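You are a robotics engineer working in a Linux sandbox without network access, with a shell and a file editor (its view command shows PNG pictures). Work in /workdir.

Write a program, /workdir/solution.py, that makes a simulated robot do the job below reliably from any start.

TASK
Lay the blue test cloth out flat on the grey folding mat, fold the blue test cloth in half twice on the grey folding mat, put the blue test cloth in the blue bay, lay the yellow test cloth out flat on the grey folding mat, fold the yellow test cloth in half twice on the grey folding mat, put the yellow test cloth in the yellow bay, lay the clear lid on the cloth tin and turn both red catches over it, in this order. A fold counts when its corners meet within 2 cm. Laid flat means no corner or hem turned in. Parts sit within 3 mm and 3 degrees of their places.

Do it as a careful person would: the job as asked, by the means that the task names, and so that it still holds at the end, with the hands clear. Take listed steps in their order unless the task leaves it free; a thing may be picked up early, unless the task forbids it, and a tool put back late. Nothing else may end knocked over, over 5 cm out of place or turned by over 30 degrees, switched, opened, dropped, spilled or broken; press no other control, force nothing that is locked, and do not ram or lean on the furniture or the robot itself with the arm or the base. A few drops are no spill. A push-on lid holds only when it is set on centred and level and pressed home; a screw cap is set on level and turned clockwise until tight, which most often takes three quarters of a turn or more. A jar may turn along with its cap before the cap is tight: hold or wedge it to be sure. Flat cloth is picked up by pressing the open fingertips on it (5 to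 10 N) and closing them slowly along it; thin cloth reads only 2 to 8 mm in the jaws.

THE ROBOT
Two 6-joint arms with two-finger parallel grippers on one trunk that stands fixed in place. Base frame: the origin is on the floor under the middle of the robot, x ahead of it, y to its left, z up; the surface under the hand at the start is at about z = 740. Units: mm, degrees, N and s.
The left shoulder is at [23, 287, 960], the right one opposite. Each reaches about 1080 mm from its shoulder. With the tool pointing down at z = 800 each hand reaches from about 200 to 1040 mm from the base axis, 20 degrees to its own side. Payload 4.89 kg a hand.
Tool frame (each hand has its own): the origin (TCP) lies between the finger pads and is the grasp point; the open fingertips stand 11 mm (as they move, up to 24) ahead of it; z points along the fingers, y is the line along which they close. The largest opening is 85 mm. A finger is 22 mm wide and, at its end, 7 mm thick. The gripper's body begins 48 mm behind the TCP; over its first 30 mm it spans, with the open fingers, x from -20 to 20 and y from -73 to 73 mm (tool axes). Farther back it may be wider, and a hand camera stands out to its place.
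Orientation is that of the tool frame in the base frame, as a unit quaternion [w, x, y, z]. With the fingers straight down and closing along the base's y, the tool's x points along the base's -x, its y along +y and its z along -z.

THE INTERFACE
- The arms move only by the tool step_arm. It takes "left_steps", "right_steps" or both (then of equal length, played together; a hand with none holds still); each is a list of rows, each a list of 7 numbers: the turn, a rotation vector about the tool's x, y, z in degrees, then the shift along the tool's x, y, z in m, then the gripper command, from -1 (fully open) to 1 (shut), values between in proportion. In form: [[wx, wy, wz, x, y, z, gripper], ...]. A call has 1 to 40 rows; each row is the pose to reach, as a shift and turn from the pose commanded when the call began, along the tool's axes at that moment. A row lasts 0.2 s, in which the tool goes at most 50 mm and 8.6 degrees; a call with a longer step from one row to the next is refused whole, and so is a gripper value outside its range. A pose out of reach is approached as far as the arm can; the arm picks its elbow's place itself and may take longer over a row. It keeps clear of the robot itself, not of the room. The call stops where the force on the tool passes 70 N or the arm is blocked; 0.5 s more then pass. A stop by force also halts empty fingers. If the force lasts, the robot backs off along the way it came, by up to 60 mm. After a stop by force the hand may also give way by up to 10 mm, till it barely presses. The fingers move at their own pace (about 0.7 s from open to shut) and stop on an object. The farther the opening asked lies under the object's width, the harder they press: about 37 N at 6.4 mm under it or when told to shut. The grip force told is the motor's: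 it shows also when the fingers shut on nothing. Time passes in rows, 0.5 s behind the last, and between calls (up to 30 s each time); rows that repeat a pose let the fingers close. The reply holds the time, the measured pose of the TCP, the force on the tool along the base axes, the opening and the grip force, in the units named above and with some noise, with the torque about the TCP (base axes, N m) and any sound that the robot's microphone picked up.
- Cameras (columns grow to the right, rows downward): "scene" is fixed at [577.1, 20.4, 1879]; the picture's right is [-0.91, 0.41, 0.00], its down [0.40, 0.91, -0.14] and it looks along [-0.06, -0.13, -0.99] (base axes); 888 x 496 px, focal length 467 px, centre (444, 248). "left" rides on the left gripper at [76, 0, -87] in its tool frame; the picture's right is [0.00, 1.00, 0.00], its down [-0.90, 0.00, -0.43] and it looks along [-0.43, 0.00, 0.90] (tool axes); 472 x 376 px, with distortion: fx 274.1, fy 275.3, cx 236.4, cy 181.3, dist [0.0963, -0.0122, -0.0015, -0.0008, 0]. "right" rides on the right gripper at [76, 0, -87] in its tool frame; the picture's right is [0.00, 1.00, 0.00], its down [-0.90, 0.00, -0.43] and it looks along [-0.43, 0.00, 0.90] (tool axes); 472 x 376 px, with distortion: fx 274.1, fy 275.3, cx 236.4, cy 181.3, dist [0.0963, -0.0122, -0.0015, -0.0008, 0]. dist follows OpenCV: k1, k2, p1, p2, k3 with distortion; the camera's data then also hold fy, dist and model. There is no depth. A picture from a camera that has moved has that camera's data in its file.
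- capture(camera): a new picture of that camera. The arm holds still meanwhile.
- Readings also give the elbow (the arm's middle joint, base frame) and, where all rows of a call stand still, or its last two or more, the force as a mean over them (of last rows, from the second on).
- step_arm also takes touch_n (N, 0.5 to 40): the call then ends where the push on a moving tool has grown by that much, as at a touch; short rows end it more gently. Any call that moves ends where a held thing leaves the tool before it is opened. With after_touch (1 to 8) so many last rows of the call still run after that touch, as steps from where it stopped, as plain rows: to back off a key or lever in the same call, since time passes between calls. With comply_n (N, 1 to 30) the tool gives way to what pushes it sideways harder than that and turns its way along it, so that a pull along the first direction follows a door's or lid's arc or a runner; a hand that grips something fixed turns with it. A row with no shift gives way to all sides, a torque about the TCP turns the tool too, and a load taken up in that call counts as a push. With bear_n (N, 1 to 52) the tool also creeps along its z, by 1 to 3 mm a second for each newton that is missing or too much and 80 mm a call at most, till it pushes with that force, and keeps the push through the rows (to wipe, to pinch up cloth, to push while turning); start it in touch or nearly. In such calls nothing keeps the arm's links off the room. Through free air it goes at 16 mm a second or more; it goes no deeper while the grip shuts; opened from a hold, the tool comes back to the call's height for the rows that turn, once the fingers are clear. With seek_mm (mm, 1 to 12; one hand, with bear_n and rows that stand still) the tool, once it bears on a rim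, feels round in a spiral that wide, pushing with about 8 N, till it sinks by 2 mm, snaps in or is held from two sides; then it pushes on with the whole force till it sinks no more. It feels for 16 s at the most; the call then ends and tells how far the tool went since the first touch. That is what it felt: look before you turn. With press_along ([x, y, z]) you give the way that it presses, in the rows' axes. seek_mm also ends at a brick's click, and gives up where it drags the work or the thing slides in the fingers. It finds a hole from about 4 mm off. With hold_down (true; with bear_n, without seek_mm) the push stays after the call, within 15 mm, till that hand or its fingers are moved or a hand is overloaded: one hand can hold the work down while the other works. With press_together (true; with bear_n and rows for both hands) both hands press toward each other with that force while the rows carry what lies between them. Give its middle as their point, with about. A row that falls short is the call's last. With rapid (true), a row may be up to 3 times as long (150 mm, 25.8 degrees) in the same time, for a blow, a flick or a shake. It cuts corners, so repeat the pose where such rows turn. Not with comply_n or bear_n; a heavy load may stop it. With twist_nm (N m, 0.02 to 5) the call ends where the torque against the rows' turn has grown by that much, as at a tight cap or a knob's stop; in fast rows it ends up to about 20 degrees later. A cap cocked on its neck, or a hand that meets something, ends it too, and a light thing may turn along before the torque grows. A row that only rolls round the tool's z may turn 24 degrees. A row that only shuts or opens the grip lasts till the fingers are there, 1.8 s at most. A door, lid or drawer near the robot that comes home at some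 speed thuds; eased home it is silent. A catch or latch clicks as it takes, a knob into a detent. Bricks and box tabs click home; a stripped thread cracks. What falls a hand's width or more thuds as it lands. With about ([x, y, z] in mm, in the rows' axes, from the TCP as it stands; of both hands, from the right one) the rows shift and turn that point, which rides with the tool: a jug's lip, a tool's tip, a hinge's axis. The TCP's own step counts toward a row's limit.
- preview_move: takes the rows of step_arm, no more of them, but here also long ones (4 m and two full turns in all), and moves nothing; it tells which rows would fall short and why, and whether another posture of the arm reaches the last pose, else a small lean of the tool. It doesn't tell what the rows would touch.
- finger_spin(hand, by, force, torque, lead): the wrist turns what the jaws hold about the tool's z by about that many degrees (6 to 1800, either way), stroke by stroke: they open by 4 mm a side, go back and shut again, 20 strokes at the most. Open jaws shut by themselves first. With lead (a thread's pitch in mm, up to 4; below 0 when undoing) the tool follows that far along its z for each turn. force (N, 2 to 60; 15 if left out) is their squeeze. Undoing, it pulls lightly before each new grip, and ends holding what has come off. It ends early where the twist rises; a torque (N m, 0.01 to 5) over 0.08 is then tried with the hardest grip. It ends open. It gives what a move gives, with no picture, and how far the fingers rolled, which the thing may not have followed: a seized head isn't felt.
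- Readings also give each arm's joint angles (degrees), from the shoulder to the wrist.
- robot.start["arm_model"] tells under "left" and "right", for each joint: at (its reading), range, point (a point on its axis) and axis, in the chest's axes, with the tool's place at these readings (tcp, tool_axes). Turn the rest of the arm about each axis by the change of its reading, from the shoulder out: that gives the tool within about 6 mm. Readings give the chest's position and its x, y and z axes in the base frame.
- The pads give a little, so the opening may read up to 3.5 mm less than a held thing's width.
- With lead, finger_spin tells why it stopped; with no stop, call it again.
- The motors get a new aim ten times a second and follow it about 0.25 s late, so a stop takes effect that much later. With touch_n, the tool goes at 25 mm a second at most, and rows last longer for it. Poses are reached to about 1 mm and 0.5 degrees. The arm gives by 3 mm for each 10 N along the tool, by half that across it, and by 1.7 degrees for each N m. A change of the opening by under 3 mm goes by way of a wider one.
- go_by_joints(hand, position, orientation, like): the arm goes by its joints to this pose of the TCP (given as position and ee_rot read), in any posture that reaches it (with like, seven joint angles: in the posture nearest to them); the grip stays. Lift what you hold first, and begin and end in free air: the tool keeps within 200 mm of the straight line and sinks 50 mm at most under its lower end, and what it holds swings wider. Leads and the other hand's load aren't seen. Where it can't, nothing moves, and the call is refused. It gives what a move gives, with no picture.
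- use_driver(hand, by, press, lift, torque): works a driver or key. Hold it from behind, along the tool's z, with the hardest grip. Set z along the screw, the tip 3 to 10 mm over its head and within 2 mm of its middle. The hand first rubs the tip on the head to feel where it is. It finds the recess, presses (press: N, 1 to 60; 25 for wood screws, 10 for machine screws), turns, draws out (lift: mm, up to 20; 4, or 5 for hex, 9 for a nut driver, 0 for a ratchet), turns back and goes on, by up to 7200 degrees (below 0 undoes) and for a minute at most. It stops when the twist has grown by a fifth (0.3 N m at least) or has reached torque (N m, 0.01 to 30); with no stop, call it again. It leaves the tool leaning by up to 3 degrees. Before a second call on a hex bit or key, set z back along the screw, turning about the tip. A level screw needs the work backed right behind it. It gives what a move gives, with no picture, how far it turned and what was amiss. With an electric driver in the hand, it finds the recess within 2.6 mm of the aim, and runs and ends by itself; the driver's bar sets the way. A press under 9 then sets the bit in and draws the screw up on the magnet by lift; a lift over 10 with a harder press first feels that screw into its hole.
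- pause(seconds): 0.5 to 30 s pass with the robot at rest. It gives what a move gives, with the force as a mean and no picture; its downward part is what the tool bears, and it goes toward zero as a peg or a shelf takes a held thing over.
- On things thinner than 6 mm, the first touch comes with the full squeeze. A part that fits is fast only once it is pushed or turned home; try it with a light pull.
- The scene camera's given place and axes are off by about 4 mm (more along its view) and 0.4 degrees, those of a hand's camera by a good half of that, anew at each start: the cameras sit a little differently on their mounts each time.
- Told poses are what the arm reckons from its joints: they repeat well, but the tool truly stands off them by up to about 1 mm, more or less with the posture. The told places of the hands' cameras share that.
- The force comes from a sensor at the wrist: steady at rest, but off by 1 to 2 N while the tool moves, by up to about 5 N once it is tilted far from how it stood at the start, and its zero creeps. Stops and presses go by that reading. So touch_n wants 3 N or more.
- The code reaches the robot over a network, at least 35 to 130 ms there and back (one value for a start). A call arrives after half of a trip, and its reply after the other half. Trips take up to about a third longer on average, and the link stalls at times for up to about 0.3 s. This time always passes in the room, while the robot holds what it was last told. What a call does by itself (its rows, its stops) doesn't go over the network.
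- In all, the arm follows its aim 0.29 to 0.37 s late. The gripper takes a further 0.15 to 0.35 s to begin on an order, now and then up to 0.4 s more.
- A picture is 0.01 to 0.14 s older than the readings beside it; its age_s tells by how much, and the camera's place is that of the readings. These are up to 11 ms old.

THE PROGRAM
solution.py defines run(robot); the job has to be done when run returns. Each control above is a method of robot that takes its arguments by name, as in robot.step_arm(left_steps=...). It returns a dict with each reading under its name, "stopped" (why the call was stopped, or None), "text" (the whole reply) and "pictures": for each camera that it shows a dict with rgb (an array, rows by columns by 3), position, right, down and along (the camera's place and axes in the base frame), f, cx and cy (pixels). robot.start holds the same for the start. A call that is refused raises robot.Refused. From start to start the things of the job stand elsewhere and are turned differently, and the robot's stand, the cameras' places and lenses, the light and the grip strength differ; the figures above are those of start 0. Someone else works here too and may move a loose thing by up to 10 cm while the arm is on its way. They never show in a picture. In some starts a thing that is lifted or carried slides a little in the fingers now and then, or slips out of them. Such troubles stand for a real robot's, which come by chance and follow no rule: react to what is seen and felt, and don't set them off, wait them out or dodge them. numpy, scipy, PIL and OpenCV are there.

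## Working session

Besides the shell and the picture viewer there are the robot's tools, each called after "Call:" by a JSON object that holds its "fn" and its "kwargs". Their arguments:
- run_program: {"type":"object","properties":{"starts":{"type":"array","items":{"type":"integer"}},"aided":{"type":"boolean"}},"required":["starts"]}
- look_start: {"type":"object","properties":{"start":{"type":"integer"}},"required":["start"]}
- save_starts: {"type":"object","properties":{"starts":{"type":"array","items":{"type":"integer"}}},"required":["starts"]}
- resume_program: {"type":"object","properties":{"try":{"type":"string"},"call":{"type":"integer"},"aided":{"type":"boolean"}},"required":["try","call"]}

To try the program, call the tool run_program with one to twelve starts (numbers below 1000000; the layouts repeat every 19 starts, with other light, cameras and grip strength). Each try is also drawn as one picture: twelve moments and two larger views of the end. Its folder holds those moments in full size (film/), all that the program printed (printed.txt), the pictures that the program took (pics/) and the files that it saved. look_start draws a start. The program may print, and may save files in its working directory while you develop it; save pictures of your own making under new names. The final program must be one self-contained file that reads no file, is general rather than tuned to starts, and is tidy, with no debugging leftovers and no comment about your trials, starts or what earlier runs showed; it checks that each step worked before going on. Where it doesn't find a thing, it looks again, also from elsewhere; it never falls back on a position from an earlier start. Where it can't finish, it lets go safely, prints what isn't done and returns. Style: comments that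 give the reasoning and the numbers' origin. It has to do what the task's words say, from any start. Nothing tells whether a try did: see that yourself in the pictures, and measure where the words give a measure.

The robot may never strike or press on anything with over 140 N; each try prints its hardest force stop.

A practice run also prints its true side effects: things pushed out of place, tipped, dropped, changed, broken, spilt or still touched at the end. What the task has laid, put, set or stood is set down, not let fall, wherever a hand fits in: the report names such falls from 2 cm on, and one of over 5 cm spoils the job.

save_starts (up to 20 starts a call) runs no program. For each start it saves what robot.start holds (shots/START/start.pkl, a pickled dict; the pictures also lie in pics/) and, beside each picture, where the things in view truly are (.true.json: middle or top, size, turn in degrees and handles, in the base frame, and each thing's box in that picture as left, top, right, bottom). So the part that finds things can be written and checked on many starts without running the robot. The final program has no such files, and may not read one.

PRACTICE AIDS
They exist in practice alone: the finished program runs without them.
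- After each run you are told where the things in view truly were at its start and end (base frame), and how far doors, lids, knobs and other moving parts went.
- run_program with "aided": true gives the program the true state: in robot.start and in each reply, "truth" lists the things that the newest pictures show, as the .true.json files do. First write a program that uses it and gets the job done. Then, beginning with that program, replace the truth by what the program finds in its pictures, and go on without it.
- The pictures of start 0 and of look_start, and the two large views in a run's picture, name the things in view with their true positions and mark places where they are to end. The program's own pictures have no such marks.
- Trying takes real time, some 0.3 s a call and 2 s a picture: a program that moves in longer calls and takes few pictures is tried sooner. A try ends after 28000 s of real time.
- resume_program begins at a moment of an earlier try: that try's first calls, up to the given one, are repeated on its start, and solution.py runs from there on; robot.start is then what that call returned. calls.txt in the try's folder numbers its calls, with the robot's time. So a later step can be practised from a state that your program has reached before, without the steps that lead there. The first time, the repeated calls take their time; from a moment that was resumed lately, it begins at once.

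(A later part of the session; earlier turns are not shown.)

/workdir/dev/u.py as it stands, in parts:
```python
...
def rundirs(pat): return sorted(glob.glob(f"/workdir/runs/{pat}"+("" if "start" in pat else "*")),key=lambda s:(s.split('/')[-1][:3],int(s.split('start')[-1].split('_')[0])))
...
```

```bash
cd /workdir/dev; cat p3_bench.py; cat an.py t21.py t23.py
```

```text
# The side wall stands 158 mm from the tin's middle and the right forearm's end 165 mm to that side of
# an upright tool, so over the tin the fingertips lean toward the wall, which swings the arm away from it.
TIN_LEAN = 9.0
LID_GRIP_Z = 774.0          # the TCP for a lid on the mat: the fingertips then stay 3 mm over its plate
WALL_Z = 787.0              # the top of the tin's walls
LID_HIGH_Z = LID_GRIP_Z + 80   # the rim then passes 10 mm over the knobs
SEAT_RISE = 39.5            # from the mat to the lid's seat; caught on a wall it stands 3 to 8 mm higher


def lid_axes(hand, yaw):
    """The tool's axes for holding a lid whose length has this heading."""
    return down(yaw) if hand == "left" else down(yaw - 90, way(yaw - 90) * TIN_LEAN)


class Bench:
    """The mat, the tin, its lid and its catches."""

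    def __init__(self, arms):
        self.arms = arms
        self.mat = None
        self.grey = None
        self.tin = None

    def parked(self, hand):
        """Beside the mat, where the hand casts no shadow on it and clears the cabinet and the wall."""
        return at(self.mat + (vec(-120, 340) if hand == "left" else vec(-60, -280)), 1020), down(), None

    def survey(self):
        """Find the mat, and on its edges the errors of the hand cameras' mounts (about 2 mm and 0.2 degrees)."""
        arms = self.arms
        for spot in ((500, -120), (620, -120), (400, -120), (500, 30), (500, -250)):
            mat = find_mat(arms.view("right", eye(at(spot, MAT_Z), 460), left=(vec(460, 330, 1080), down(), 85)))
            if mat:
                break
        else:
            raise Trouble("the mat is not in sight")
        self.mat = mat.centre
        # A mount's error turns with the hand and grows with its height, while the mat stays put.
        views = []
        for hand, offset, height, yaw, lean in (("right", (0, 0), 460, 0, -10), ("right", (0, -40), 460, -90, -5),
                                                ("right", (0, -160), 300, -90, TIN_LEAN), ("left", (0, 120), 420, -90, -5),
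                                                ("left", (-110, 238), 190, -90, 15)):
            picture = arms.view(hand, eye(at(mat.centre + offset, MAT_Z), height, yaw, lean), **{OTHER[hand]: self.parked(OTHER[hand])})
            places, sides = mat_edges(picture, mat)
            views.append((hand, picture, picture.project(np.c_[places, np.full(len(places), MAT_Z)]), sides))

        def misfits(values):
            box, mounts = Box(values[:2], values[2], np.add(MAT_SIZE, values[3])), dict(zip(HANDS, values[4:].reshape(2, 6)))
            edges = [box.misfit(Picture(seen.data, mounts[hand]).on_plane(pixels, MAT_Z), sides)
                     for hand, seen, pixels, sides in views if len(sides)]
            return np.r_[np.concatenate(edges), values[3] / 1.5, values[4:] / np.tile(np.repeat((1.5, 0.15), 3), 2)]

        values = optimize.least_squares(misfits, np.r_[mat.centre, mat.yaw, np.zeros(13)], loss="soft_l1").x
        self.mat = values[:2]
        arms.mount.update(zip(HANDS, values[4:].reshape(2, 6)))
        dbg('MOUNT', *[np.round(v, 2).tolist() for v in (values[4:10], values[10:])], [len(v[3]) for v in views])
        plan = Plan(views[0][1], self.mat - vec(0, 80), vec(160, 140), mm=4)
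        self.grey = np.median(plan.rgb[plan.seen], 0)
        arms.go("left", *self.parked("left"))

    def see_tin(self, gap=85):
        """The tin, its catches and the picture. The tin is loose, so it is looked at before each use."""
        for offset in ((45, -360), (130, -360), (-40, -360), (45, -260)):
            picture = self.arms.view("right", (*eye(at(self.mat + offset, 790), 300, -90, TIN_LEAN)[:2], gap))
            catches = find_catches(picture, self.grey)
            if catches:
                front, back = (catch.pivot for catch in catches)
                self.tin = Box((front + back) / 2, heading(back - front), (358, 184))
                return self.tin, catches, picture
        raise Trouble("the tin is not in sight")

    def see_lid(self, hand, first=None):
        """Look for the lid where it was, then beside the mat and on it."""
        spots = [self.mat + offset for offset in ((60, 320), (200, 330), (-40, 280), (0, 100), (0, -80))]
        for spot in ([] if first is None else [first]) + spots[0 if hand == "left" else 3:]:
            lid = find_lid(self.arms.view(hand, eye(at(spot, MAT_Z), 420)), spot, vec(330, 330))
            if lid:
                return lid
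        raise Trouble("the lid is not in sight")

    def grip_handle(self, hand, place, yaw):
        """Grip the handle that has this heading, with the TCP at this place.

        The left hand takes it across. The right hand takes it by its ends, since then it can lean while
        the lid stays level.
        """
        arms = self.arms
        width = HANDLE[1] if hand == "left" else HANDLE[0]
        arms.go(hand, place + 32 * UP, lid_axes(hand, yaw), min(85, width + 40))
        arms.go(hand, place, step=5, touch_n=5)
        if arms.pos(hand)[2] < place[2] + 4:
            arms.go(hand, gap=0)
            if abs(arms.gap(hand) - width) < 4:
                return True
        self.let_go(hand)
        return False

    def take_lid(self, hand, lid):
        """Pick the lid from the table, after a last look in case it was moved."""
        for _ in range(6):
            yaw = wrap(lid.yaw, 180)
            pose = eye(at(lid.centre, RIM_Z), 300, *((yaw, 0) if hand == "left" else (yaw - 90, TIN_LEAN)))
            seen = find_lid(self.arms.view(hand, pose), lid.centre, vec(280, 280)) or self.see_lid(hand, lid.centre)
            moved, lid = norm(seen.centre - lid.centre) > 15, seen
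            if not moved and self.grip_handle(hand, at(lid.centre, LID_GRIP_Z), yaw + wrap(lid.yaw - yaw, 180)):
                return
        raise Trouble("the lid's handle could not be gripped")

    def set_down(self, hand, place):
        """Lower the held lid until it is borne, which is expected with the TCP at this place."""
        if self.arms.go(hand, place + 12 * UP, step=20):
            self.arms.go(hand, place - 8 * UP, step=2.5, touch_n=5)

    def let_go(self, hand):
        self.arms.move({hand: [(None, None, 85), (self.arms.pos(hand) + 70 * UP, None, None, 25)]})

    def shift_lid(self, lid, goal):
        """The left hand lays the lid at the goal, lengthwise ahead. It carries it low, in case it slips."""
        arms = self.arms
        for _ in range(4):
            self.take_lid("left", lid)
            carry = LID_GRIP_Z + 18
            # It turns where its corners, 201 mm out, miss both the cabinet and the heaps.
            turning = at(self.mat + vec(-10, 220), carry)
            if arms.move({"left": [(at(arms.pos("left"), carry), None, None, 10), (turning, None, None, 30),
                                   (None, down()), (at(goal, carry), None, None, 30)]}):
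                self.set_down("left", at(goal, LID_GRIP_Z))
            self.let_go("left")
            lid = self.see_lid("left", goal)
            if norm(lid.centre - goal) < 20 and abs(wrap(lid.yaw, 180)) < 10:
                return lid
        raise Trouble("the lid could not be moved")

    def clear_mat(self):
        """Move the lid aside if it lies on the mat."""
        self.arms.go("right", *self.parked("right"))
        lid = self.see_lid("left")
        if lid.corners()[:, 1].min() < self.mat[1] + MAT_SIZE[1] / 2 - 3:
            self.shift_lid(lid, self.mat + vec(5, 365))
        self.arms.go("left", *self.parked("left"))

    def seat_lid(self, tin):
        """Put the lid in corner first, since its rim has only 1 mm of play.

        The tilted lid dips one corner well inside the walls and slides into the tin's corner. As it is
        levelled, the walls guide the rim like the blades of scissors, and the loose tin gives a little.
        """
        arms = self.arms
        seat = at(tin.centre, LID_GRIP_Z + SEAT_RISE)
        frame = turn(UP, tin.yaw)
        corner = frame @ vec(-178, 90, WALL_Z - seat[2])

        def pose(shift, pitch, roll, step=None):
            tilt = turn(frame[:, 1], -pitch) @ turn(frame[:, 0], -roll)
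            return seat + corner + frame @ shift - tilt @ corner, tilt @ lid_axes("right", tin.yaw), None, step

        # The far end must still miss its knob, 9 mm off. Sideways, a second try allows for a slide in the fingers.
        for spare in (5, 11):
            inside, home = vec(4.5, -spare, 1.5), vec(-2.5, spare - 2, 1.5)
            if arms.move({"right": [pose(inside + 12 * UP, 2, 3, 20), (), pose(inside, 2, 3, 4), (), pose(home, 2, 3, 3),
                                    pose(home, 2, 1.5), pose(home, 2, 0), pose(home, 1.3, 0), pose(home, 0.6, 0), pose(home, 0, 0)]}):
                arms.move({"right": [pose(home - vec(-1.5, 1, 9), 0, 0, 2)]}, touch_n=5)
            if abs(arms.gap("right") - HANDLE[0]) > 4:
                return False
            if arms.pos("right")[2] < seat[2] + 1.9:
                return True
            arms.go("right", arms.pos("right") + 14 * UP)
        self.set_down("right", seat)
        return False

    def retrieve_lid(self, goal):
        """Bring back to the mat a lid that slipped out or lies askew on the tin, at whatever height and tilt."""
        arms = self.arms
        for offset in ((45, -280), (45, -360), (20, -120), (45, -280), (45, -200)):
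            found = locate_handle(*(arms.view("right", eye(at(self.mat + offset + vec(x, 0), 790), 340, -90, TIN_LEAN)) for x in (-70, 70)))
            # On the mat the handle's middle is at z = 763; 3 mm more spare the fingertips a tilted plate.
            if found and self.grip_handle("right", found[0] + (LID_GRIP_Z - 760) * UP, found[1]):
                high = max(LID_HIGH_Z, arms.pos("right")[2] + 25)
                if arms.move({"right": [(at(arms.pos("right"), high), None, None, 15), (at(goal, high), lid_axes("right", 0), None, 35)]}):
                    self.set_down("right", at(goal, LID_GRIP_Z + 3))
                    self.let_go("right")
                    break
                self.let_go("right")
        return self.see_lid("right", goal)

    def lay_lid(self):
        """Only the left hand reaches the lid and only the right one the tin, so it changes hands on the mat."""
        arms = self.arms
        meeting = self.mat + vec(10, 0)
        arms.go("right", *self.parked("right"))
        lid = self.shift_lid(self.see_lid("left"), meeting)
        arms.go("left", *self.parked("left"))
        for _ in range(5):
            tin = self.see_tin()[0]
            self.take_lid("right", lid)
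            low, beside = LID_GRIP_Z + 18, tin.centre + vec(0, 215)
            seated = arms.move({"right": [(at(arms.pos("right"), low), None, None, 10), (at(beside, low), lid_axes("right", tin.yaw), None, 30),
                                          (at(beside, LID_HIGH_Z), None, None, 25), (at(tin.centre, LID_HIGH_Z), None, None, 35)]}) and self.seat_lid(tin)
            self.let_go("right")
            if seated:
                tin, _, picture = self.see_tin()
                if any(norm(bar.centre - tin.centre) < 4.5 for bar in find_handles(picture)):
                    return
            lid = self.retrieve_lid(meeting)
        raise Trouble("the lid does not seat")

    def turn_catch(self, catch, tin):
        """Turn a knob in a loose fork, which does not drag the tin, until it clicks at its stop."""
        arms = self.arms

        def fork(z, angle, gap, step=None):
            return tips(at(catch.pivot, z), down(tin.yaw - 90 + catch.sense * angle, vec(0, -TIN_LEAN)), gap, step)

        clicked = False
        arms.move({"right": [fork(870, catch.angle, 26), fork(822, catch.angle, 26, 25)]})
        if arms.move({"right": [fork(799, catch.angle, 26, 5)]}, touch_n=5):
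            arms.move({"right": [fork(799, catch.angle, 12), ()]})
            # The knob lags the 12 mm fork by about 8 degrees.
            for angle in (97, 102, 106):
                arms.move({"right": [fork(799, angle, 12), ()]})
                clicked = "click" in arms.state["text"]
                if clicked:
                    break
            arms.move({"right": [fork(799, 92, 26), ()]})
        arms.go("right", arms.pos("right") + 70 * UP, step=25)
        return clicked

    def turn_catches(self):
        """A catch is shut when its knob is seen along the tin and it has clicked or been driven home twice."""
        sure = [0, 0]
        for _ in range(4):
            tin, catches, _ = self.see_tin()
            todo = [index for index, catch in enumerate(catches) if catch.angle < 78 or sure[index] < 2]
            if not todo:
                return
            for index in todo:
                sure[index] += 2 if self.turn_catch(catches[index], tin) else 1
        raise Trouble("a catch does not turn")
import glob,re,ast,sys,numpy as np
from u import rundirs
def parse(l):
    c=np.array(ast.literal_eval(l[l.index('[['):l.index(']]')+2])); return c,float(l.split()[-2])
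def pairs(c):
    best=min(([(0,1),(2,3)],[(0,3),(1,2)]),key=lambda p:sum(np.linalg.norm(c[a]-c[b]) for a,b in p))
    best=sorted(best,key=lambda p:c[p[0],0])
    return '/'.join(f"{np.linalg.norm(c[a,:2]-c[b,:2]):.0f}:{np.linalg.norm(c[a]-c[b]):.0f}" for a,b in best)
def four(c):
    d=c[:,None]-c[None]; return f"{np.linalg.norm(d[...,:2],axis=-1).max():.0f}:{np.linalg.norm(d,axis=-1).max():.0f}"
if __name__=='__main__':
  keys=sys.argv[2:]
  for d in rundirs(sys.argv[1]):
    s=''; kw={}; t=0
    for l in open(d+'/log.txt'):
        w=l.split()
        if not w: continue
        m=re.match(r'\[\d+ \d+s t=([\d.]+)',l)
        if m: t=float(m.group(1))
        if l.startswith('TRUE'):
            c,op=parse(l)
            if w[1]=='it0': s+='\n'+d.split('start')[1]+w[2][0]+' '; last=c
            elif w[1].startswith('it'): s+=f"{op*100:.0f} "; last=c
            elif w[1]=='smooth': s+=f"~{op*100:.0f} "; last=c
            elif w[1]=='fold1': s+=f"| z{max(last[:,2])-742:.0f} F1 {pairs(c)} "
            elif w[1]=='press1': s+=f'P '
            elif w[1] in('fold2','press2','bay'): s+=f"{w[1].replace('fold','F')} {four(c)} "
            if w[1]=='bay': s+=' '.join(kw.get(k,'') for k in keys)
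        elif l.startswith('KW'): kw=dict(x.split('=') for x in w[1:])
        elif l.startswith('CHOICE'): s+= ('B' if w[1]=='points' else w[1][0])+'>'
        elif l.startswith('GRIP'):
            g=[float(x) for x in w[1:3] if x[0] in '-0123456789']; s+=('!' if min(g)<=1 else '#' if max(g)>5.5 else '')
        elif l.startswith('BARE'): s+=f"b{float(w[1]):.0f} "
        elif l.startswith('BUNDLE'): s+=f"w{float(w[1]):.0f} "
        elif l.startswith('REDO'): s+='REDO'
        elif l.startswith('DONE'): s+=' DONE'
        elif 'STOP' in l and 'touch_n' not in l: s+='(stop)' if 'limit' in l else '(slip)'
        elif 'out of reach' in l: s+='(reach)'
        elif 'Error' in l or 'Trouble:' in l: s+=l.strip()[-50:]
    print((s[1:] if s[:1]=='\n' else s)+f' t={t:.0f}')
# usage: t21.py RUN tags starts [cols] [scale]
from look import *
from an import four, pairs
import sys
tags=sys.argv[2].split(','); starts=sys.argv[3].split(',')
sc=float(sys.argv[5]) if len(sys.argv)>5 else .8
ims=[cv2.resize(rawview(it),None,fx=sc,fy=sc,interpolation=cv2.INTER_AREA) for it in items(sys.argv[1]) if it['tag'] in tags and (it['start'] in starts or it['start']+it['colour'][0] in starts or starts==['all'])]
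save(ims,int(sys.argv[4]) if len(sys.argv)>4 else 4)
from look import *
import ast
from scipy.spatial.transform import Rotation
exec(open('p1_base.py').read().split('class Arms')[0].replace('def at','def at'))
def tool_before(d,n,hand='left'):
    last=None
    for l in open(d+'/log.txt'):
        m=re.match(r'\[(\d+) ',l)
        if m and int(m.group(1))>=n: break
        mm=re.search(hand[0]+r':(\[[^\]]*\]) F(\[[^\]]*\]) T\[[^\]]*\] g([\d.]+)',l)
        if mm: last=np.array(ast.literal_eval(mm.group(1))),ast.literal_eval(mm.group(2)),float(mm.group(3))
    return last
def mounts(d):
    m=[l for l in open(d+'/log.txt') if l.startswith('MOUNT')][0]; m=re.findall(r'\[[^\]]*\]',m)
    return dict(left=np.array(ast.literal_eval(m[0])),right=np.array(ast.literal_eval(m[1])))
if __name__=='__main__':
  ims=[]
  for it in items(sys.argv[1]):
    if it['tag']!=sys.argv[2]: continue
    c=it['cap']; p,F,g=tool_before(it['dir'],it['n'])
    j=json.load(open(it['dir']+'/pics/000_left.json'))
    # start pose has tool axes = down()
    told0=np.array([j['right'],j['down'],j['along']]); told=np.array([c['pic'][k] for k in('right','down','along')])
    R=told.T@told0@down()
    L=tip_length(g)
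    pic=Picture(c['pic'],mounts(it['dir'])['left'])
    E=np.array([p+R@np.array([11,s*(g/2+d),L]) for s in (-1,1) for d in (0,7)])
    q=pic.project(E); u0,v0=int(q[:,0].mean())-75,int(q[:,1].mean())-30
    im=cv2.resize(bright(c['pic']['rgb'][:,:,::-1])[v0:v0+60,u0:u0+150],None,fx=3.2,fy=3.2,interpolation=cv2.INTER_CUBIC)
    for k in q: cv2.circle(im,(int((k[0]-u0+.5)*3.2),int((k[1]-v0+.5)*3.2)),2,(0,0,255),-1)
    for d in range(-12,13,4):
        P=np.mean(E,0); P[2]=743; out=R[:,0].copy(); out[2]=0; out/=np.linalg.norm(out)
        k=pic.project(P+d*out); x,y=int((k[0]-u0)*3.2),int((k[1]-v0+.5)*3.2); cv2.line(im,(x-(24 if d==0 else 6),y),(x+6,y),(255,0,255))
    cv2.putText(im,f"{it['start']}{it['colour'][0]} z={np.mean(E,0)[2]-742:.1f} F={F[2]} cam{np.round(R.T@(np.array(c['pic']['position'])-p),1)}",(4,14),0,.5,(0,0,255),1); ims.append(im)
  save(ims,3)
```

```bash
cd /workdir/dev; python3 an.py 054 margin press1 grab bite4 lay; cat look.py u.py t25.py; ls /workdir /workdir/* | head -80
```

```text
95b 51 B>71 B>99 ~100 | z10 F1 6:16/2:9 b8 #w51 F2 110:110 REDO
95b B>75 h>94 ~100 | z9 F1 5:5/11:11 b8 !F2 261:261 REDO
95b B>!44 B>46 B>!46 B>44 B>!44 B>44 B>43 B>44 B>76 h>84 q>95 ~100 | z10 F1 1:1/4:11 F2 274:274 F2 274:274 b8 w71 F2 27:27 REDO<run_path>.Trouble: time t=804
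96b 56 B>98 ~99 q>98 ~96 q>97 ~100 | z11 F1 7:15/25:25 F2 275:275 b8 w45 F2 21:24 #bay 35:36 8 0 soft 18 brush
96y 52 h>82 h>95 ~100 | z1 F1 2:2/7:7 F2 277:277 b6 w38 F2 17:17 bay 16:16 6 0 soft 18 brush t=544
97b 32 B>!32 B>49 B>48 h>56 h>54 B>47 B>53 B>81 B>95 ~96 q>93 ~98 | z21 F1 7:7/8:10 P b7 w62 F2 21:22 REDO
97b B>83 q>94 ~98 q>95 ~99 | z23 F1 25:25/19:25 P b6 w24 F2 25:36 bay 106:107 6 1 plough 24 brush<run_path>.Trouble: time t=664
98b 40 B>46 B>52 B>97 ~96 q>98 ~100 | z10 F1 6:6/9:9 P F2 276:276 P F2 276:276 P b12 w52 F2 46:46 bay 134:141 8 1 plough 24 floor
98y 36 B>63 B>83 B>84 q>85 q>98 | z12 F1 4:8/9:18 F2 270:270 F2 270:270 F2 270:270 REDO<run_path>.Trouble: time t=771
99b 58 B>98 | z15 F1 3:13/5:12 F2 269:269 b10 w39 F2 13:16 REDO
99b B>86 q>92 ~100 | z6 F1 4:4/1:7 b12 !F2 232:232 REDO
99b B>52 h>93 ~96 q>96 ~98 | z15 F1 5:15/4:8 b8 w48 F2 25:30 REDO
99b B>#95 ~99 | z2 F1 4:4/6:6 b11 #w54 F2 43:44 REDO<run_path>.Trouble: time t=665
100b 48 B>59 B>98 ~98 | z13 F1 4:30/4:10 b8 w54 F2 23:25 bay 155:155 8 0 soft 26 brush
100y 52 B>96 ~95 q>93 ~100 | z12 F1 17:19/8:8 P F2 274:274 P F2 274:274 P F2 274:274 REDO
100y B>73 h>99 | z12 F1 1:8/12:16 P F2 272:272 P F2 272:272 P b8 (slip)w30 F2 37:37 REDO<run_path>.Trouble: time t=814
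101b 48 B>84 q>98 | z24 F1 4:5/14:26 P b10 w30 F2 14:24 bay 18:24 8 1 plough 24 brush
101y 75 h>96 ~100 | z1 F1 3:4/3:4 b6 w32 F2 16:16 REDO
101y B>45 B>90 ~98 | z5 F1 28:28/15:15 REDO
101y B>62 h>92 ~97 q>94 ~98 | z12 F1 29:29/4:4 b7 w38 F2 26:26 bay 39:39 6 0 soft 26 floor t=662
102b 45 B>76 B>97 (slip)!
102b ~92 q>96 ~99 | z13 F1 4:5/8:14 P b11 w33 F2 20:20 bay 11:16 8 1 plough 24 brush
102y 49 B>49 B>92 ~98 q>97 ~100 | z9 F1 4:4/9:12 P b9 w50 F2 18:19 bay 5:9 8 1 soft 26 brush t=560
103b 60 B>!57 B>64 B>94 ~95 q>#95 ~96 q>97 ~100 | z12 F1 2:9/2:2 P F2 272:272 P F2 272:272 P F2 272:272 REDO!
103b h>48 h>52 h>93 (slip)~99 q>98 ~100 q>97 ~100 <run_path>.Trouble: time t=635
104b 37 B>77 B>80 B>97 ~97 q>97 ~98 | z4 F1 3:3/3:4 F2 271:271 F2 272:272 F2 271:271 REDO!
104b h>#51 h>49 h>56 h>59 B>97 | z20 F1 16:26/3:5 b9 w51 F2 33:33 (reach)bay 31:31 6 0 soft 26 floor
104y 46 B>93 ~97 <run_path>.Trouble: time t=634
105b 57 B>82 B>87 ~88 q>96 ~99 | z4 F1 1:1/1:7 b6 w43 F2 12:13 bay 92:93 6 0 soft 18 brush
105y 42 B>40 38 B>(slip)!34 B>64 B>98 | z27 F1 1:12/5:10 F2 269:269 F2 269:269 F2 269:269 REDO
105y B>48 <run_path>.Trouble: time t=635
106b 47 B>89 ~94 q>94 ~100 | z11 F1 6:14/4:5 P F2 274:274 P F2 274:274 P F2 274:274 REDO
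106b B>63 h>95 ~99 | z5 F1 8:10/6:8 P F2 268:268 P b10 w17 F2 17:17 bay 28:28 8 1 soft 26 floor
106y 53 <run_path>.Trouble: time t=638
# usage: look.py RUN tagregex [half] [s] [cols] : the capture just before each TRUE line that matches
from u import *
from an import parse
import sys,re,os
def bright(im):
    im=im.astype(np.float32); return np.clip(255*(im/np.percentile(im,98))**0.8*0.85,0,255).astype(np.uint8).copy()
def items(run):
    for d in rundirs(run):
        cs={c['n']:c for c in caps(d)}; n=None; choice=''
        for l in open(d+'/log.txt'):
            m=re.match(r'\[(\d+) .*capture',l)
            if m: n=int(m.group(1))
            if l.startswith('CHOICE'): choice=l
            if l.startswith('TRUE') and n in cs:
                w=l.split(); c,op=parse(l)
                yield dict(start=d.split('start')[1],n=n,tag=w[1],colour=w[2],c=c,op=op,cap=cs[n],choice=choice,dir=d)
def view(it,half=170,s=1.2,label=''):
    return bright(clothview(it['cap'],it['colour'],half=half,s=s,label=f"{it['start']}{it['colour'][0]} {it['n']} {it['tag']} {it['op']} "+label))
def rawview(it): 
    im=bright(it['cap']['pic']['rgb'][:,:,::-1]); cv2.putText(im,f"{it['start']}{it['colour'][0]} {it['n']} {it['tag']}",(4,14),0,.5,(0,0,255),1)
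    for k,p in enumerate(project(it['cap']['pic'],it['c'])): cv2.circle(im,tuple(map(int,p)),2,(0,0,255),-1); cv2.putText(im,str(k),tuple(map(int,p)),0,.4,(255,255,255))
    return im
def save(ims,n): cv2.imwrite('v/s.jpg',tile(ims,n),[1,85]); print(len(ims))
import cv2,numpy as np,pickle,json
def project(p,P):
    P=np.asarray(P,float); d=P-np.asarray(p['position'])
    z=d@np.asarray(p['along']); x=d@np.asarray(p['right'])/z; y=d@np.asarray(p['down'])/z
    if 'dist' in p:
        k1,k2,p1,p2,k3=p['dist']; r2=np.minimum(x*x+y*y,3); g=1+k1*r2+k2*r2*r2+k3*r2**3
        x,y=x*g+2*p1*x*y+p2*(r2+2*x*x),y*g+p1*(r2+2*y*y)+2*p2*x*y
    u=p['cx']+p['f']*x; v=p['cy']+p.get('fy',p['f'])*y
    return np.stack([np.where(z>0,u,-1e4),np.where(z>0,v,-1e4)],-1)
def ortho(p,x0,x1,y0,y1,z,s=1.0,grid=0):
    xs=np.arange(x1,x0,-s); ys=np.arange(y1,y0,-s)
    X,Y=np.meshgrid(xs,ys,indexing='ij')
    uv=project(p,np.stack([X,Y,np.full_like(X,z,dtype=float)],-1)).astype(np.float32)
    im=cv2.remap(np.ascontiguousarray(p['rgb'][:,:,::-1]),uv[...,0],uv[...,1],cv2.INTER_CUBIC)
    if grid:
        for x in range(int(np.ceil(x0/grid))*grid,int(x1),grid):
            r=int((x1-x)/s); cv2.line(im,(0,r),(12,r),(0,0,255)); cv2.putText(im,str(x),(14,r+4),0,.4,(0,255,255))
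            for y in range(int(np.ceil(y0/grid))*grid,int(y1),grid):
                c=int((y1-y)/s); cv2.circle(im,(c,r),1,(0,0,255),-1)
        for y in range(int(np.ceil(y0/grid))*grid,int(y1),grid):
            c=int((y1-y)/s); cv2.line(im,(c,0),(c,12),(0,0,255)); cv2.putText(im,str(y),(c-12,24),0,.4,(0,255,255))
    return im
def loadpic(path):
    p=json.load(open(path[:-4]+'.json')); p['rgb']=cv2.imread(path)[:,:,::-1].copy(); return p
def tile(ims,n):
    h=max(i.shape[0] for i in ims); w=max(i.shape[1] for i in ims)
    ims=[cv2.copyMakeBorder(i,0,h-i.shape[0],0,w-i.shape[1],0) for i in ims]
    while len(ims)%n: ims.append(ims[0]*0)
    return np.vstack([np.hstack(ims[j:j+n]) for j in range(0,len(ims),n)])
import glob
def caps(d):
    out=[]
    with open(d+'/caps.pkl','rb') as f:
        while True:
            try: c=pickle.load(f)
            except EOFError: break
            c['pic']['rgb']=cv2.imdecode(c['pic']['png'],1); out.append(c)
    return out
def rundirs(pat): return sorted(glob.glob(f"/workdir/runs/{pat}"+("" if "start" in pat else "*")),key=lambda s:(s.split('/')[-1][:3],int(s.split('start')[-1].split('_')[0])))
def clothview(c,name=None,half=190,s=1.3,label='',z=745):
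    ts=[t for n,t in c['truth'].items() if 'test cloth' in n and (name is None or name in n)]
    if not ts: return np.zeros((10,10,3),np.uint8)
    t=min(ts,key=lambda t:t['centre'][0])
    x,y,_=t['centre']
    im=ortho(c['pic'],x-half,x+half,y-half,y+half,z,s)
    for k,o in enumerate(t['own_corners']):
        q=(int((y+half-o[1])/s),int((x+half-o[0])/s)); cv2.circle(im,q,2,(0,0,255),-1); cv2.putText(im,f'{k}:{int(o[2]-742)}',q,0,.4,(255,255,255))
    cv2.putText(im,label,(4,14),0,.5,(0,0,255),1)
    return im
from look import *
ims=[]
seen=set()
for it in items(sys.argv[1]):
    if it['tag'] not in ('hover','drag','rock'): continue
    key=(it['start'],it['colour'],it['tag'])
    if key in seen: continue
    seen.add(key)
    if it['start']+it['colour'][0] not in sys.argv[2].split(','): continue
    c=it['cap']
    im=cv2.resize(bright(c['pic']['rgb'][:,:,::-1])[150:290,126:346],None,fx=2.2,fy=2.2,interpolation=cv2.INTER_CUBIC)
    cv2.putText(im,f"{it['start']}{it['colour'][0]} {it['tag']}",(4,14),0,.5,(0,0,255),1); ims.append(im)
save(ims,3)
/workdir/solution.py

/workdir:
dev
pics
runs
shots
solution.py
start0

/workdir/dev:
after.py
allcaps.py
allv.py
an.py
base0.py
col.py
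d0.py
d1.py
e1.py
e10.py
e11.py
e12.py
e13.py
e14.py
e15.py
e2.py
e3.py
e4.py
e5.py
e6.py
e7.py
e8.py
e9.py
f1.py
f2.py
g.py
g1.py
g2.py
g3.py
g4.py
heaps.py
look.py
mk.sh
p1_base.py
p2_see.py
p3_050.py
p3_bench.py
p4_050.py
p4_053.py
p4_cloth.py
p4_old.py
peek.py
r.sh
raw.py
rep.sh
seq.py
seq2.py
show.py
t1.py
t10.py
t11.py
t12.py
t13.py
t14.py
t15.py
t16.py
t17.py
t18.py
t19.py
t2.py
t20.py
t21.py
t22.py
t23.py
t24.py
t25.py
t26.py
t27.py
t28.py
```

```bash
cd /workdir/dev; python3 - <<'E'
from u import rundirs
for d in rundirs('054'):
    s=d.split('start')[1]+': '
    for l in open(d+'/log.txt'):
        w=l.split()
        if not w: continue
        if w[0]=='KW': s+='\n   '+w[1]+' '
        if w[0]=='HEM': s+=f"({w[1]},{w[2]},{w[3]})"
        if w[0]=='TRUE' and w[1]=='hover': s+=' | '
        if w[0]=='TRUE' and w[1]=='fold2': s+=' F2\n      '
        if w[0]=='BARE': s+=' BARE'
    print(s)
E
```

```text
95: 
   margin=6 (1.0,-20.0,0)(0.5,-20.0,0) | (1.0,6.0,49)(0.0,5.0,20) | (1.5,7.5,61)(1.0,8.0,26) | (1.0,8.5,57)(0.5,10.0,58) |  BARE F2
      
   margin=6 (1.0,-20.0,0)(0.0,4.0,10) | (1.0,8.5,114)(0.5,9.5,50) |  BARE F2
      
   margin=8 (1.0,4.0,14)(0.5,-20.0,0) | (1.0,7.5,65)(1.0,6.5,37) | (1.0,7.0,70)(1.0,6.5,46) | (1.0,7.5,75)(1.0,7.0,38) | (1.0,7.5,86)(1.0,8.0,38) |  F2
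      (1.0,7.5,71)(1.0,7.5,39) | (1.0,8.0,69)(1.0,8.0,47) | (0.5,7.5,80)(1.0,7.5,40) | (1.0,8.0,67)(1.0,8.5,39) | (0.5,8.0,70)(1.0,8.5,51) |  F2
      (0.5,8.0,67)(1.0,8.5,45) | (0.5,8.0,94)(0.5,8.5,30) | (1.0,8.5,73)(1.0,9.5,31) | (1.0,9.0,46)(1.0,10.0,56) |  BARE F2
      
96: 
   margin=8 (1.5,18.0,3)(1.0,-20.0,0) | (1.5,8.5,52)(1.0,7.0,41) | (1.5,9.5,60)(1.5,8.0,30) | (1.5,10.5,55)(1.5,9.5,31) | (1.5,10.0,65)(1.5,9.0,39) |  F2
      (1.0,10.0,61)(0.5,9.0,33) | (1.0,11.5,64)(1.0,9.5,40) |  BARE F2
      
   margin=6 (1.0,6.0,32)(1.0,3.5,2) | (2.0,7.5,49)(1.5,8.0,45) | (2.5,8.0,49)(2.0,8.0,54) | (2.0,7.5,46)(1.0,7.5,44) | (1.5,7.0,45)(1.0,7.5,44) |  F2
      (1.0,7.5,41)(1.0,7.0,40) |  BARE F2
      
97: 
   margin=6 (1.5,-20.0,0)(0.5,4.5,30) | (1.0,8.0,77)(0.5,10.0,55) |  BARE F2
      
   margin=6 (2.5,17.0,5)(4.0,20.5,5) | (2.5,10.5,84)(4.5,10.5,53) |  BARE F2
      
98: 
   margin=8 (0.0,3.0,7)(0.0,3.0,3) | (0.5,6.5,48)(1.0,7.0,39) | (1.0,7.5,56)(1.0,7.5,54) | (0.5,7.0,56)(0.5,7.0,49) | (0.5,6.5,44)(0.5,6.0,37) |  F2
      (0.5,6.0,39)(0.5,6.0,36) | (0.5,7.0,40)(0.0,6.0,39) | (0.5,7.0,43)(0.5,6.5,44) | (0.5,7.0,52)(0.5,6.0,31) | (0.5,9.0,32)(0.5,10.5,55) |  F2
      (0.5,12.0,33)(1.0,12.5,47) | (0.5,13.0,49)(1.0,13.5,34) | (0.5,13.0,71)(1.0,12.5,39) |  BARE F2
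      
   margin=6 (1.5,9.5,2)(1.5,-20.0,0) | (1.0,6.0,66)(1.0,5.5,55) | (1.0,6.5,58)(1.0,6.0,58) | (1.0,6.5,68)(1.0,6.0,49) | (1.0,6.0,73)(0.5,6.0,50) |  F2
      (0.0,5.5,85)(0.5,5.0,43) | (0.0,5.0,78)(-0.5,5.0,56) | (0.0,5.0,78)(0.0,5.5,48) | (0.0,5.0,73)(0.0,5.0,51) | (0.0,5.0,79)(0.0,5.0,46) |  F2
      (-0.5,5.0,65)(0.0,4.5,55) | (-0.5,5.0,72)(-0.5,4.5,52) | (0.0,5.0,66)(-0.5,5.0,61) | (0.0,5.0,62)(-0.5,5.0,51) | (0.0,5.0,74)(-0.5,4.5,56) |  F2
      
99: 
   margin=8 (0.0,-20.0,0)(0.0,-20.0,0) | (0.0,5.5,62)(0.0,4.0,32) | (0.0,6.5,65)(0.0,6.0,6) | (0.0,6.5,55)(0.5,7.0,18) | (-0.5,7.5,63)(0.0,9.0,30) |  F2
      (-1.0,9.5,64)(-1.5,11.5,38) |  BARE F2
      
   margin=8 (0.5,21.5,4)(-0.5,12.0,2) | (1.0,8.0,46)(0.0,6.5,30) | (0.5,12.0,65)(0.0,12.0,70) |  BARE F2
      
   margin=8 (1.5,-20.0,0)(0.5,-20.0,0) | (1.5,9.0,73)(0.5,9.0,53) | (1.5,8.5,60)(0.5,9.0,46) | (1.0,8.0,59)(0.0,8.5,39) | (1.5,9.5,60)(1.0,9.5,71) |  BARE F2
      
   margin=8 (0.0,5.0,5)(-0.5,21.0,1) | (0.0,9.0,77)(0.0,7.5,31) | (0.0,13.5,62)(0.0,11.0,45) |  BARE F2
      
100: 
   margin=8 (0.0,3.5,25)(0.5,-20.0,0) | (0.0,6.5,61)(0.0,6.0,24) | (-0.5,9.5,74)(0.0,8.0,51) |  BARE F2
      
   margin=8 (1.5,-20.0,0)(0.0,-20.0,0) | (2.5,10.0,41)(1.5,8.5,51) | (2.5,8.5,43)(1.0,8.5,45) | (2.5,9.5,56)(1.0,8.5,44) | (2.5,9.0,43)(1.0,8.0,65) |  F2
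      (2.0,8.0,39)(0.5,7.0,74) | (1.5,7.5,46)(0.0,7.0,35) | (2.0,9.0,46)(0.5,8.0,40) | (2.0,9.5,45)(0.5,8.0,45) | (1.5,9.0,56)(0.0,8.0,54) |  F2
      (2.0,8.0,37)(0.0,7.5,51) | (2.0,9.5,71)(0.0,8.0,47) | (2.0,10.0,61)(0.0,8.5,49) | (2.5,10.0,61)(0.5,9.0,50) | (2.0,9.5,59)(0.0,8.5,54) |  F2
      
   margin=8 (0.5,4.5,19)(0.5,15.5,1) | (1.0,9.5,61)(1.0,5.0,28) | (1.0,10.0,45)(1.0,7.5,69) | (1.0,10.0,62)(1.0,8.0,66) | (1.0,9.5,55)(0.5,7.0,45) |  F2
      (0.5,9.0,60)(0.0,6.5,41) | (1.0,9.5,65)(0.0,7.0,58) | (1.0,10.0,62)(0.5,7.5,57) | (1.0,10.0,62)(0.5,7.5,62) | (1.0,10.0,65)(0.5,8.0,51) |  F2
      (1.0,10.0,57)(0.5,8.0,49) | (0.5,10.0,67)(0.5,8.5,45) |  BARE F2
      
101: 
   margin=8 (2.0,20.5,4)(1.0,22.5,1) | (1.5,7.5,35)(1.0,7.0,59) | (2.0,13.0,61)(1.5,12.0,75) |  BARE F2
      
   margin=6 (2.0,4.5,8)(2.5,-20.0,0) | (2.5,8.0,26)(2.5,7.0,43) | (2.5,10.0,57)(2.5,8.5,48) |  BARE F2
      
   margin=8 
   margin=6 (1.0,21.5,2)(2.5,5.0,8) | (1.5,9.5,59)(2.5,10.5,55) |  BARE F2
      
102: 
   margin=6 
   margin=8 (1.0,16.0,1)(0.5,-20.0,0) | (1.5,7.5,43)(1.0,6.5,35) | (1.0,7.0,43)(0.5,6.5,34) | (0.5,7.0,54)(0.0,5.5,33) | (1.0,18.0,60)(0.5,12.0,69) |  BARE F2
      
   margin=8 (1.0,4.0,0)(1.0,-20.0,0) | (0.5,8.0,45)(1.0,8.0,25) | (0.5,9.5,68)(0.5,9.5,48) |  BARE F2
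      
103: 
   margin=8 (-0.5,7.0,3)(-1.0,2.5,2) | (0.5,4.5,29)(0.0,5.5,28) | (0.5,5.0,23)(-0.5,5.5,31) | (0.5,5.5,22)(0.0,6.0,26) | (0.5,6.5,15)(0.0,6.0,28) |  F2
      (1.0,8.0,33)(0.5,7.5,37) | (1.0,7.5,32)(0.5,6.5,35) | (1.0,7.5,39)(0.5,6.5,31) | (1.0,7.0,17)(0.5,6.5,37) | (1.0,8.5,38)(0.5,6.5,26) |  F2
      (0.5,8.0,33)(0.5,7.0,45) | (0.5,8.0,23)(0.0,6.5,46) | (1.0,7.5,28)(1.0,7.0,36) | (1.0,7.5,27)(0.5,6.5,32) | (1.0,7.5,33)(0.5,6.5,36) |  F2
      
   margin=6 
104: 
   margin=8 (1.0,-20.0,0)(0.5,-20.0,0) | (1.5,6.5,55)(1.0,4.5,11) | (1.5,6.5,67)(1.0,5.0,20) | (1.5,6.5,63)(1.0,5.0,15) | (1.5,6.0,71)(1.0,4.5,11) |  F2
      (1.0,6.0,74)(1.0,4.5,19) | (0.5,6.0,74)(0.5,4.0,19) | (1.0,7.5,76)(1.0,5.0,23) | (0.5,6.5,69)(0.5,4.0,19) | (1.0,7.0,75)(0.5,4.5,11) |  F2
      (1.0,7.0,67)(0.5,4.5,29) | (1.0,8.5,82)(1.0,6.0,25) | (1.0,8.5,76)(1.0,6.0,9) | (0.5,7.5,71)(0.5,5.5,22) | (1.0,7.5,72)(1.0,5.0,13) |  F2
      
   margin=6 (1.0,-20.0,0)(0.5,-20.0,0) | (0.0,5.5,23)(0.0,6.0,18) | (0.5,9.5,47)(0.5,9.5,39) |  BARE F2
      
   margin=8 
105: 
   margin=6 (1.0,13.5,1)(1.0,-20.0,0) | (1.5,6.5,48)(1.0,5.5,53) | (1.5,6.5,50)(1.0,5.0,9) | (1.5,9.0,49)(1.0,8.0,38) |  BARE F2
      
   margin=6 (2.0,8.0,22)(2.0,4.5,15) | (2.0,8.5,48)(2.0,7.0,47) | (2.0,9.0,54)(2.0,7.5,43) | (2.0,9.5,52)(2.0,7.5,50) | (2.0,9.0,54)(2.0,7.5,67) |  F2
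      (2.5,9.5,61)(2.0,8.0,53) | (2.5,9.5,45)(2.0,7.5,68) | (2.5,10.0,54)(2.0,8.0,56) | (2.5,9.0,51)(2.0,7.0,44) | (2.0,9.5,46)(1.5,7.0,64) |  F2
      (2.0,9.5,42)(1.5,7.0,47) | (2.5,9.5,40)(1.5,7.5,65) | (2.5,9.5,43)(1.5,7.0,71) | (2.0,9.0,51)(1.5,7.0,45) | (2.0,9.5,46)(1.5,7.5,61) |  F2
      
   margin=6 
106: 
   margin=6 (-0.5,-20.0,0)(0.0,-20.0,0) | (0.0,5.0,16)(0.5,5.0,18) | (1.5,6.5,44)(1.5,6.5,51) | (1.0,6.0,46)(1.5,6.5,58) | (1.0,6.5,45)(1.0,7.0,54) |  F2
      (0.0,6.0,42)(0.0,5.5,42) | (0.0,6.0,46)(0.0,5.5,42) | (0.0,6.0,27)(0.0,5.5,32) | (1.5,6.0,31)(1.5,6.0,46) | (1.0,6.5,34)(1.5,6.5,39) |  F2
      (0.5,5.5,46)(0.5,5.0,16) | (0.5,5.5,28)(0.5,5.5,41) | (0.5,6.5,51)(0.5,4.5,32) | (0.5,7.0,59)(0.5,6.0,44) | (0.5,7.0,38)(0.5,6.5,31) |  F2
      
   margin=8 (0.0,-20.0,0)(0.5,-20.0,0) | (0.0,7.0,45)(0.0,6.0,29) | (0.5,10.0,61)(0.0,9.0,19) | (0.5,11.0,76)(0.5,9.5,28) | (0.5,12.5,62)(0.5,10.0,27) |  F2
      (0.0,12.5,60)(0.0,9.5,24) | (0.5,14.0,49)(0.0,10.5,22) | (0.5,14.0,63)(0.0,11.0,44) |  BARE F2
      
   margin=6 
```

```bash
cd /workdir/dev; cat t24.py; python3 t24.py 053; python3 t24.py 054
```

```text
# corner offsets per layer through fold 2
import sys,numpy as np
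from u import rundirs
from an import parse
np.set_printoptions(linewidth=200,suppress=True)
for d in rundirs(sys.argv[1]):
    seq=[]
    for l in open(d+'/log.txt'):
        w=l.split()
        if l.startswith('TRUE'): seq.append((w[1],w[2],parse(l)[0]))
        if l.startswith('KW'): seq.append(('KW',None,dict(x.split('=') for x in w[1:])))
    order=None
    for tag,col,c in seq:
        if tag=='KW': kw=c; continue
        if tag=='fold1':
            # near pair, far pair; lower z first
            i=np.argsort(c[:,0]); near=sorted(i[:2],key=lambda k:c[k,2]); far=sorted(i[2:],key=lambda k:c[k,2])
            order=near+far
            print(d.split('start')[1],col,'margin',kw['margin'],'stow',kw['stow'], 'press1',kw['press1'])
        if order is not None and tag in('fold1','hover','rock','hang','fold2','bay'):
            q=c[order]
            if tag in('fold1','hover','rock'):
                print('   ',tag.ljust(6),'near top-bot',np.round(q[1]-q[0]),'far top-bot',np.round(q[3]-q[2]), 'z',np.round(q[:,2]-742))
            else:
                print('   ',tag.ljust(6),*[np.round(np.r_[q[k,:2]-q[:,:2].mean(0),q[k,2]-742]) for k in range(4)])
        if tag=='it0': order=None
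0 blue margin 7 stow drag press1 1
    fold1  near top-bot [3. 2. 1.] far top-bot [2. 1. 4.] z [2. 3. 5. 9.]
    hover  near top-bot [3. 1. 2.] far top-bot [2. 1. 4.] z [1. 3. 5. 9.]
    rock   near top-bot [4. 1. 2.] far top-bot [1. 1. 1.] z [1. 3. 7. 8.]
    hang   [-7.  1.  4.] [-7. -0. 10.] [4. 2. 2.] [ 9. -2.  8.]
    fold2  [ 4. -2.  2.] [-6. -2.  1.] [4. 3. 5.] [-1.  0. 11.]
    bay    [5. 0. 9.] [-6.  2.  4.] [ 5. -2.  9.] [-5. -0. 13.]
0 yellow margin 10 stow hang press1 0
    fold1  near top-bot [  8. -13.   1.] far top-bot [ 18. -10.   0.] z [1. 2. 1. 1.]
    hover  near top-bot [  8. -13.   1.] far top-bot [ 18. -10.   0.] z [1. 2. 1. 1.]
    rock   near top-bot [  4. -14.   1.] far top-bot [17. -7.  0.] z [1. 2. 1. 1.]
    hang   [-14. -22.   6.] [-18.   3.  11.] [28. 14. 53.] [ 6.  5. 13.]
    fold2  [-26. -18.   4.] [-13.   8.  15.] [46.  6.  1.] [-8.  3.  1.]
    bay    [10.  8.  3.] [-29. -11.  18.] [50. 17. 10.] [-31. -14.   4.]
1 blue margin 10 stow drag press1 1
    fold1  near top-bot [-1.  2.  8.] far top-bot [ 0. -7.  9.] z [ 1.  9.  7. 16.]
    hover  near top-bot [-1.  2.  8.] far top-bot [ 0. -7.  9.] z [ 1.  9.  7. 16.]
    rock   near top-bot [1. 1. 8.] far top-bot [-3. -9.  9.] z [ 1.  9.  7. 16.]
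    hang   [-53. -33.   1.] [12. 17.  4.] [-9. 24.  1.] [50. -7.  3.]
    fold2  [-29. -35.   1.] [-21.  45.  15.] [23. 17.  8.] [ 27. -27.  26.]
    bay    [ 37. -27.   9.] [-55.  30.   3.] [26. 10. 23.] [ -7. -12.  25.]
1 yellow margin 7 stow drag press1 0
    fold1  near top-bot [3. 0. 1.] far top-bot [ 1. -4.  0.] z [1. 2. 6. 6.]
    hover  near top-bot [3. 0. 1.] far top-bot [ 1. -4.  0.] z [1. 2. 6. 6.]
    rock   near top-bot [5. 0. 1.] far top-bot [ 0. -4.  1.] z [1. 2. 8. 9.]
    hang   [ 6. -3. 11.] [-34.  28.  11.] [ 42. -45.  13.] [-14.  19.   9.]
    fold2  [-16.  -1.   1.] [-6. 27.  2.] [ 24. -46.   1.] [-2. 19.  7.]
    bay    [-10.  10.   1.] [28. -2.  8.] [-52.  -8.   1.] [34.  0.  1.]
2 blue margin 7 stow hang press1 1
    fold1  near top-bot [ 11. -12.   7.] far top-bot [-5. -4.  1.] z [ 4. 11.  1.  2.]
    hover  near top-bot [ 11. -12.   6.] far top-bot [-5. -4.  1.] z [ 5. 11.  1.  2.]
    rock   near top-bot [ 10. -12.   6.] far top-bot [-6. -6.  1.] z [ 5. 11.  1.  2.]
    hang   [-6.  4. 14.] [-8. -3. 16.] [2. 7. 9.] [12. -8. 25.]
    fold2  [-5.  5. 16.] [ 1. -0. 13.] [-3.  5.  1.] [ 6. -9.  1.]
    bay    [4. 4. 8.] [-6. -5. 10.] [-7. -7.  3.] [9. 8. 6.]
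2 yellow margin 7 stow drag press1 0
    fold1  near top-bot [ 1. -2.  8.] far top-bot [ 5. -2.  0.] z [1. 9. 1. 1.]
    hover  near top-bot [ 1. -2.  8.] far top-bot [ 5. -2.  0.] z [1. 9. 1. 1.]
    rock   near top-bot [ 2. -2.  7.] far top-bot [ 3. -3.  0.] z [1. 8. 1. 1.]
    hang   [4. 0. 5.] [-16.  -3.   7.] [8. 8. 8.] [ 3. -6. 10.]
    fold2  [-4.  5.  1.] [-3. -0. 10.] [3. 2. 1.] [ 3. -6.  1.]
    bay    [-9. -6.  3.] [-6. -8. 13.] [6. 5. 5.] [8. 8. 4.]
3 blue margin 10 stow hang press1 1
    fold1  near top-bot [ 15. 254.   0.] far top-bot [ 17. 229.   0.] z [1. 1. 1. 1.]
3 blue margin 10 stow hang press1 1
    fold1  near top-bot [ 4. -8.  1.] far top-bot [7. 5. 0.] z [2. 3. 5. 5.]
    hover  near top-bot [ 4. -8.  1.] far top-bot [7. 5. 0.] z [2. 3. 5. 5.]
    rock   near top-bot [  6. -10.   0.] far top-bot [4. 4. 0.] z [3. 3. 5. 5.]
    hang   [-12.  11.   8.] [-14.  -6.  21.] [12. -1.  7.] [13. -3.  9.]
    fold2  [-5. 10.  7.] [ 7. -8.  6.] [-3. -4.  1.] [2. 2. 1.]
    bay    [-13.   8.  27.] [-2. -2. 21.] [-8. -6. 14.] [24.  0. 18.]
9 blue margin 10 stow hang press1 1
    fold1  near top-bot [ 3. -1.  1.] far top-bot [-2.  1. 10.] z [ 1.  2.  1. 11.]
    hover  near top-bot [ 3. -1.  1.] far top-bot [-2.  1.  9.] z [ 1.  2.  1. 10.]
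    rock   near top-bot [ 8. -2.  1.] far top-bot [-5.  1.  8.] z [1. 2. 1. 9.]
    hang   [-7.  7.  4.] [-4. -4. 10.] [-1.  3.  5.] [13. -6. 10.]
    fold2  [-2.  9.  5.] [0. 1. 6.] [-3.  2.  4.] [  4. -12.   1.]
    bay    [-16.  -5.   8.] [9. 4. 6.] [-17. -13.   7.] [25. 14. 12.]
9 yellow margin 10 stow drag press1 1
    fold1  near top-bot [ 3. -4.  7.] far top-bot [-6. -3. 11.] z [ 1.  8.  1. 12.]
    hover  near top-bot [ 3. -4.  7.] far top-bot [-6. -3. 11.] z [ 1.  8.  1. 12.]
    rock   near top-bot [ 6. -6.  8.] far top-bot [-7. -4. 10.] z [ 2. 10.  1. 11.]
    hang   [-8.  7. 11.] [-9. -6. 18.] [-6.  0.  9.] [24. -1. 16.]
    fold2  [-4.  8.  9.] [ 2. -6. 13.] [-5.  4.  8.] [ 7. -5.  1.]
    bay    [-4.  1. 11.] [ 2. -6. 15.] [-2.  3. 11.] [5. 3. 3.]
11 blue margin 10 stow drag press1 0
    fold1  near top-bot [-2. -4.  9.] far top-bot [-4. -1.  1.] z [ 4. 13.  1.  2.]
    hover  near top-bot [-2. -4.  9.] far top-bot [-4. -1.  1.] z [ 4. 13.  1.  2.]
    rock   near top-bot [-1. -6.  7.] far top-bot [-6. -2.  1.] z [ 5. 12.  1.  2.]
    hang   [-2. 10.  6.] [-18.  -9.  13.] [11.  6.  6.] [10. -8. 14.]
    fold2  [2. 8. 1.] [ -4. -11.   0.] [3. 7. 1.] [-0. -5.  4.]
    bay    [6. 0. 3.] [-12.   8.   3.] [ 6. -2.  3.] [ 0. -7.  6.]Traceback (most recent call last):
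  File "/workdir/dev/t24.py", line 19, in <module>
    print(d.split('start')[1],col,'margin',kw['margin'],'stow',kw['stow'], 'press1',kw['press1'])
                                                               ~~^^^^^^^^
KeyError: 'stow'
```

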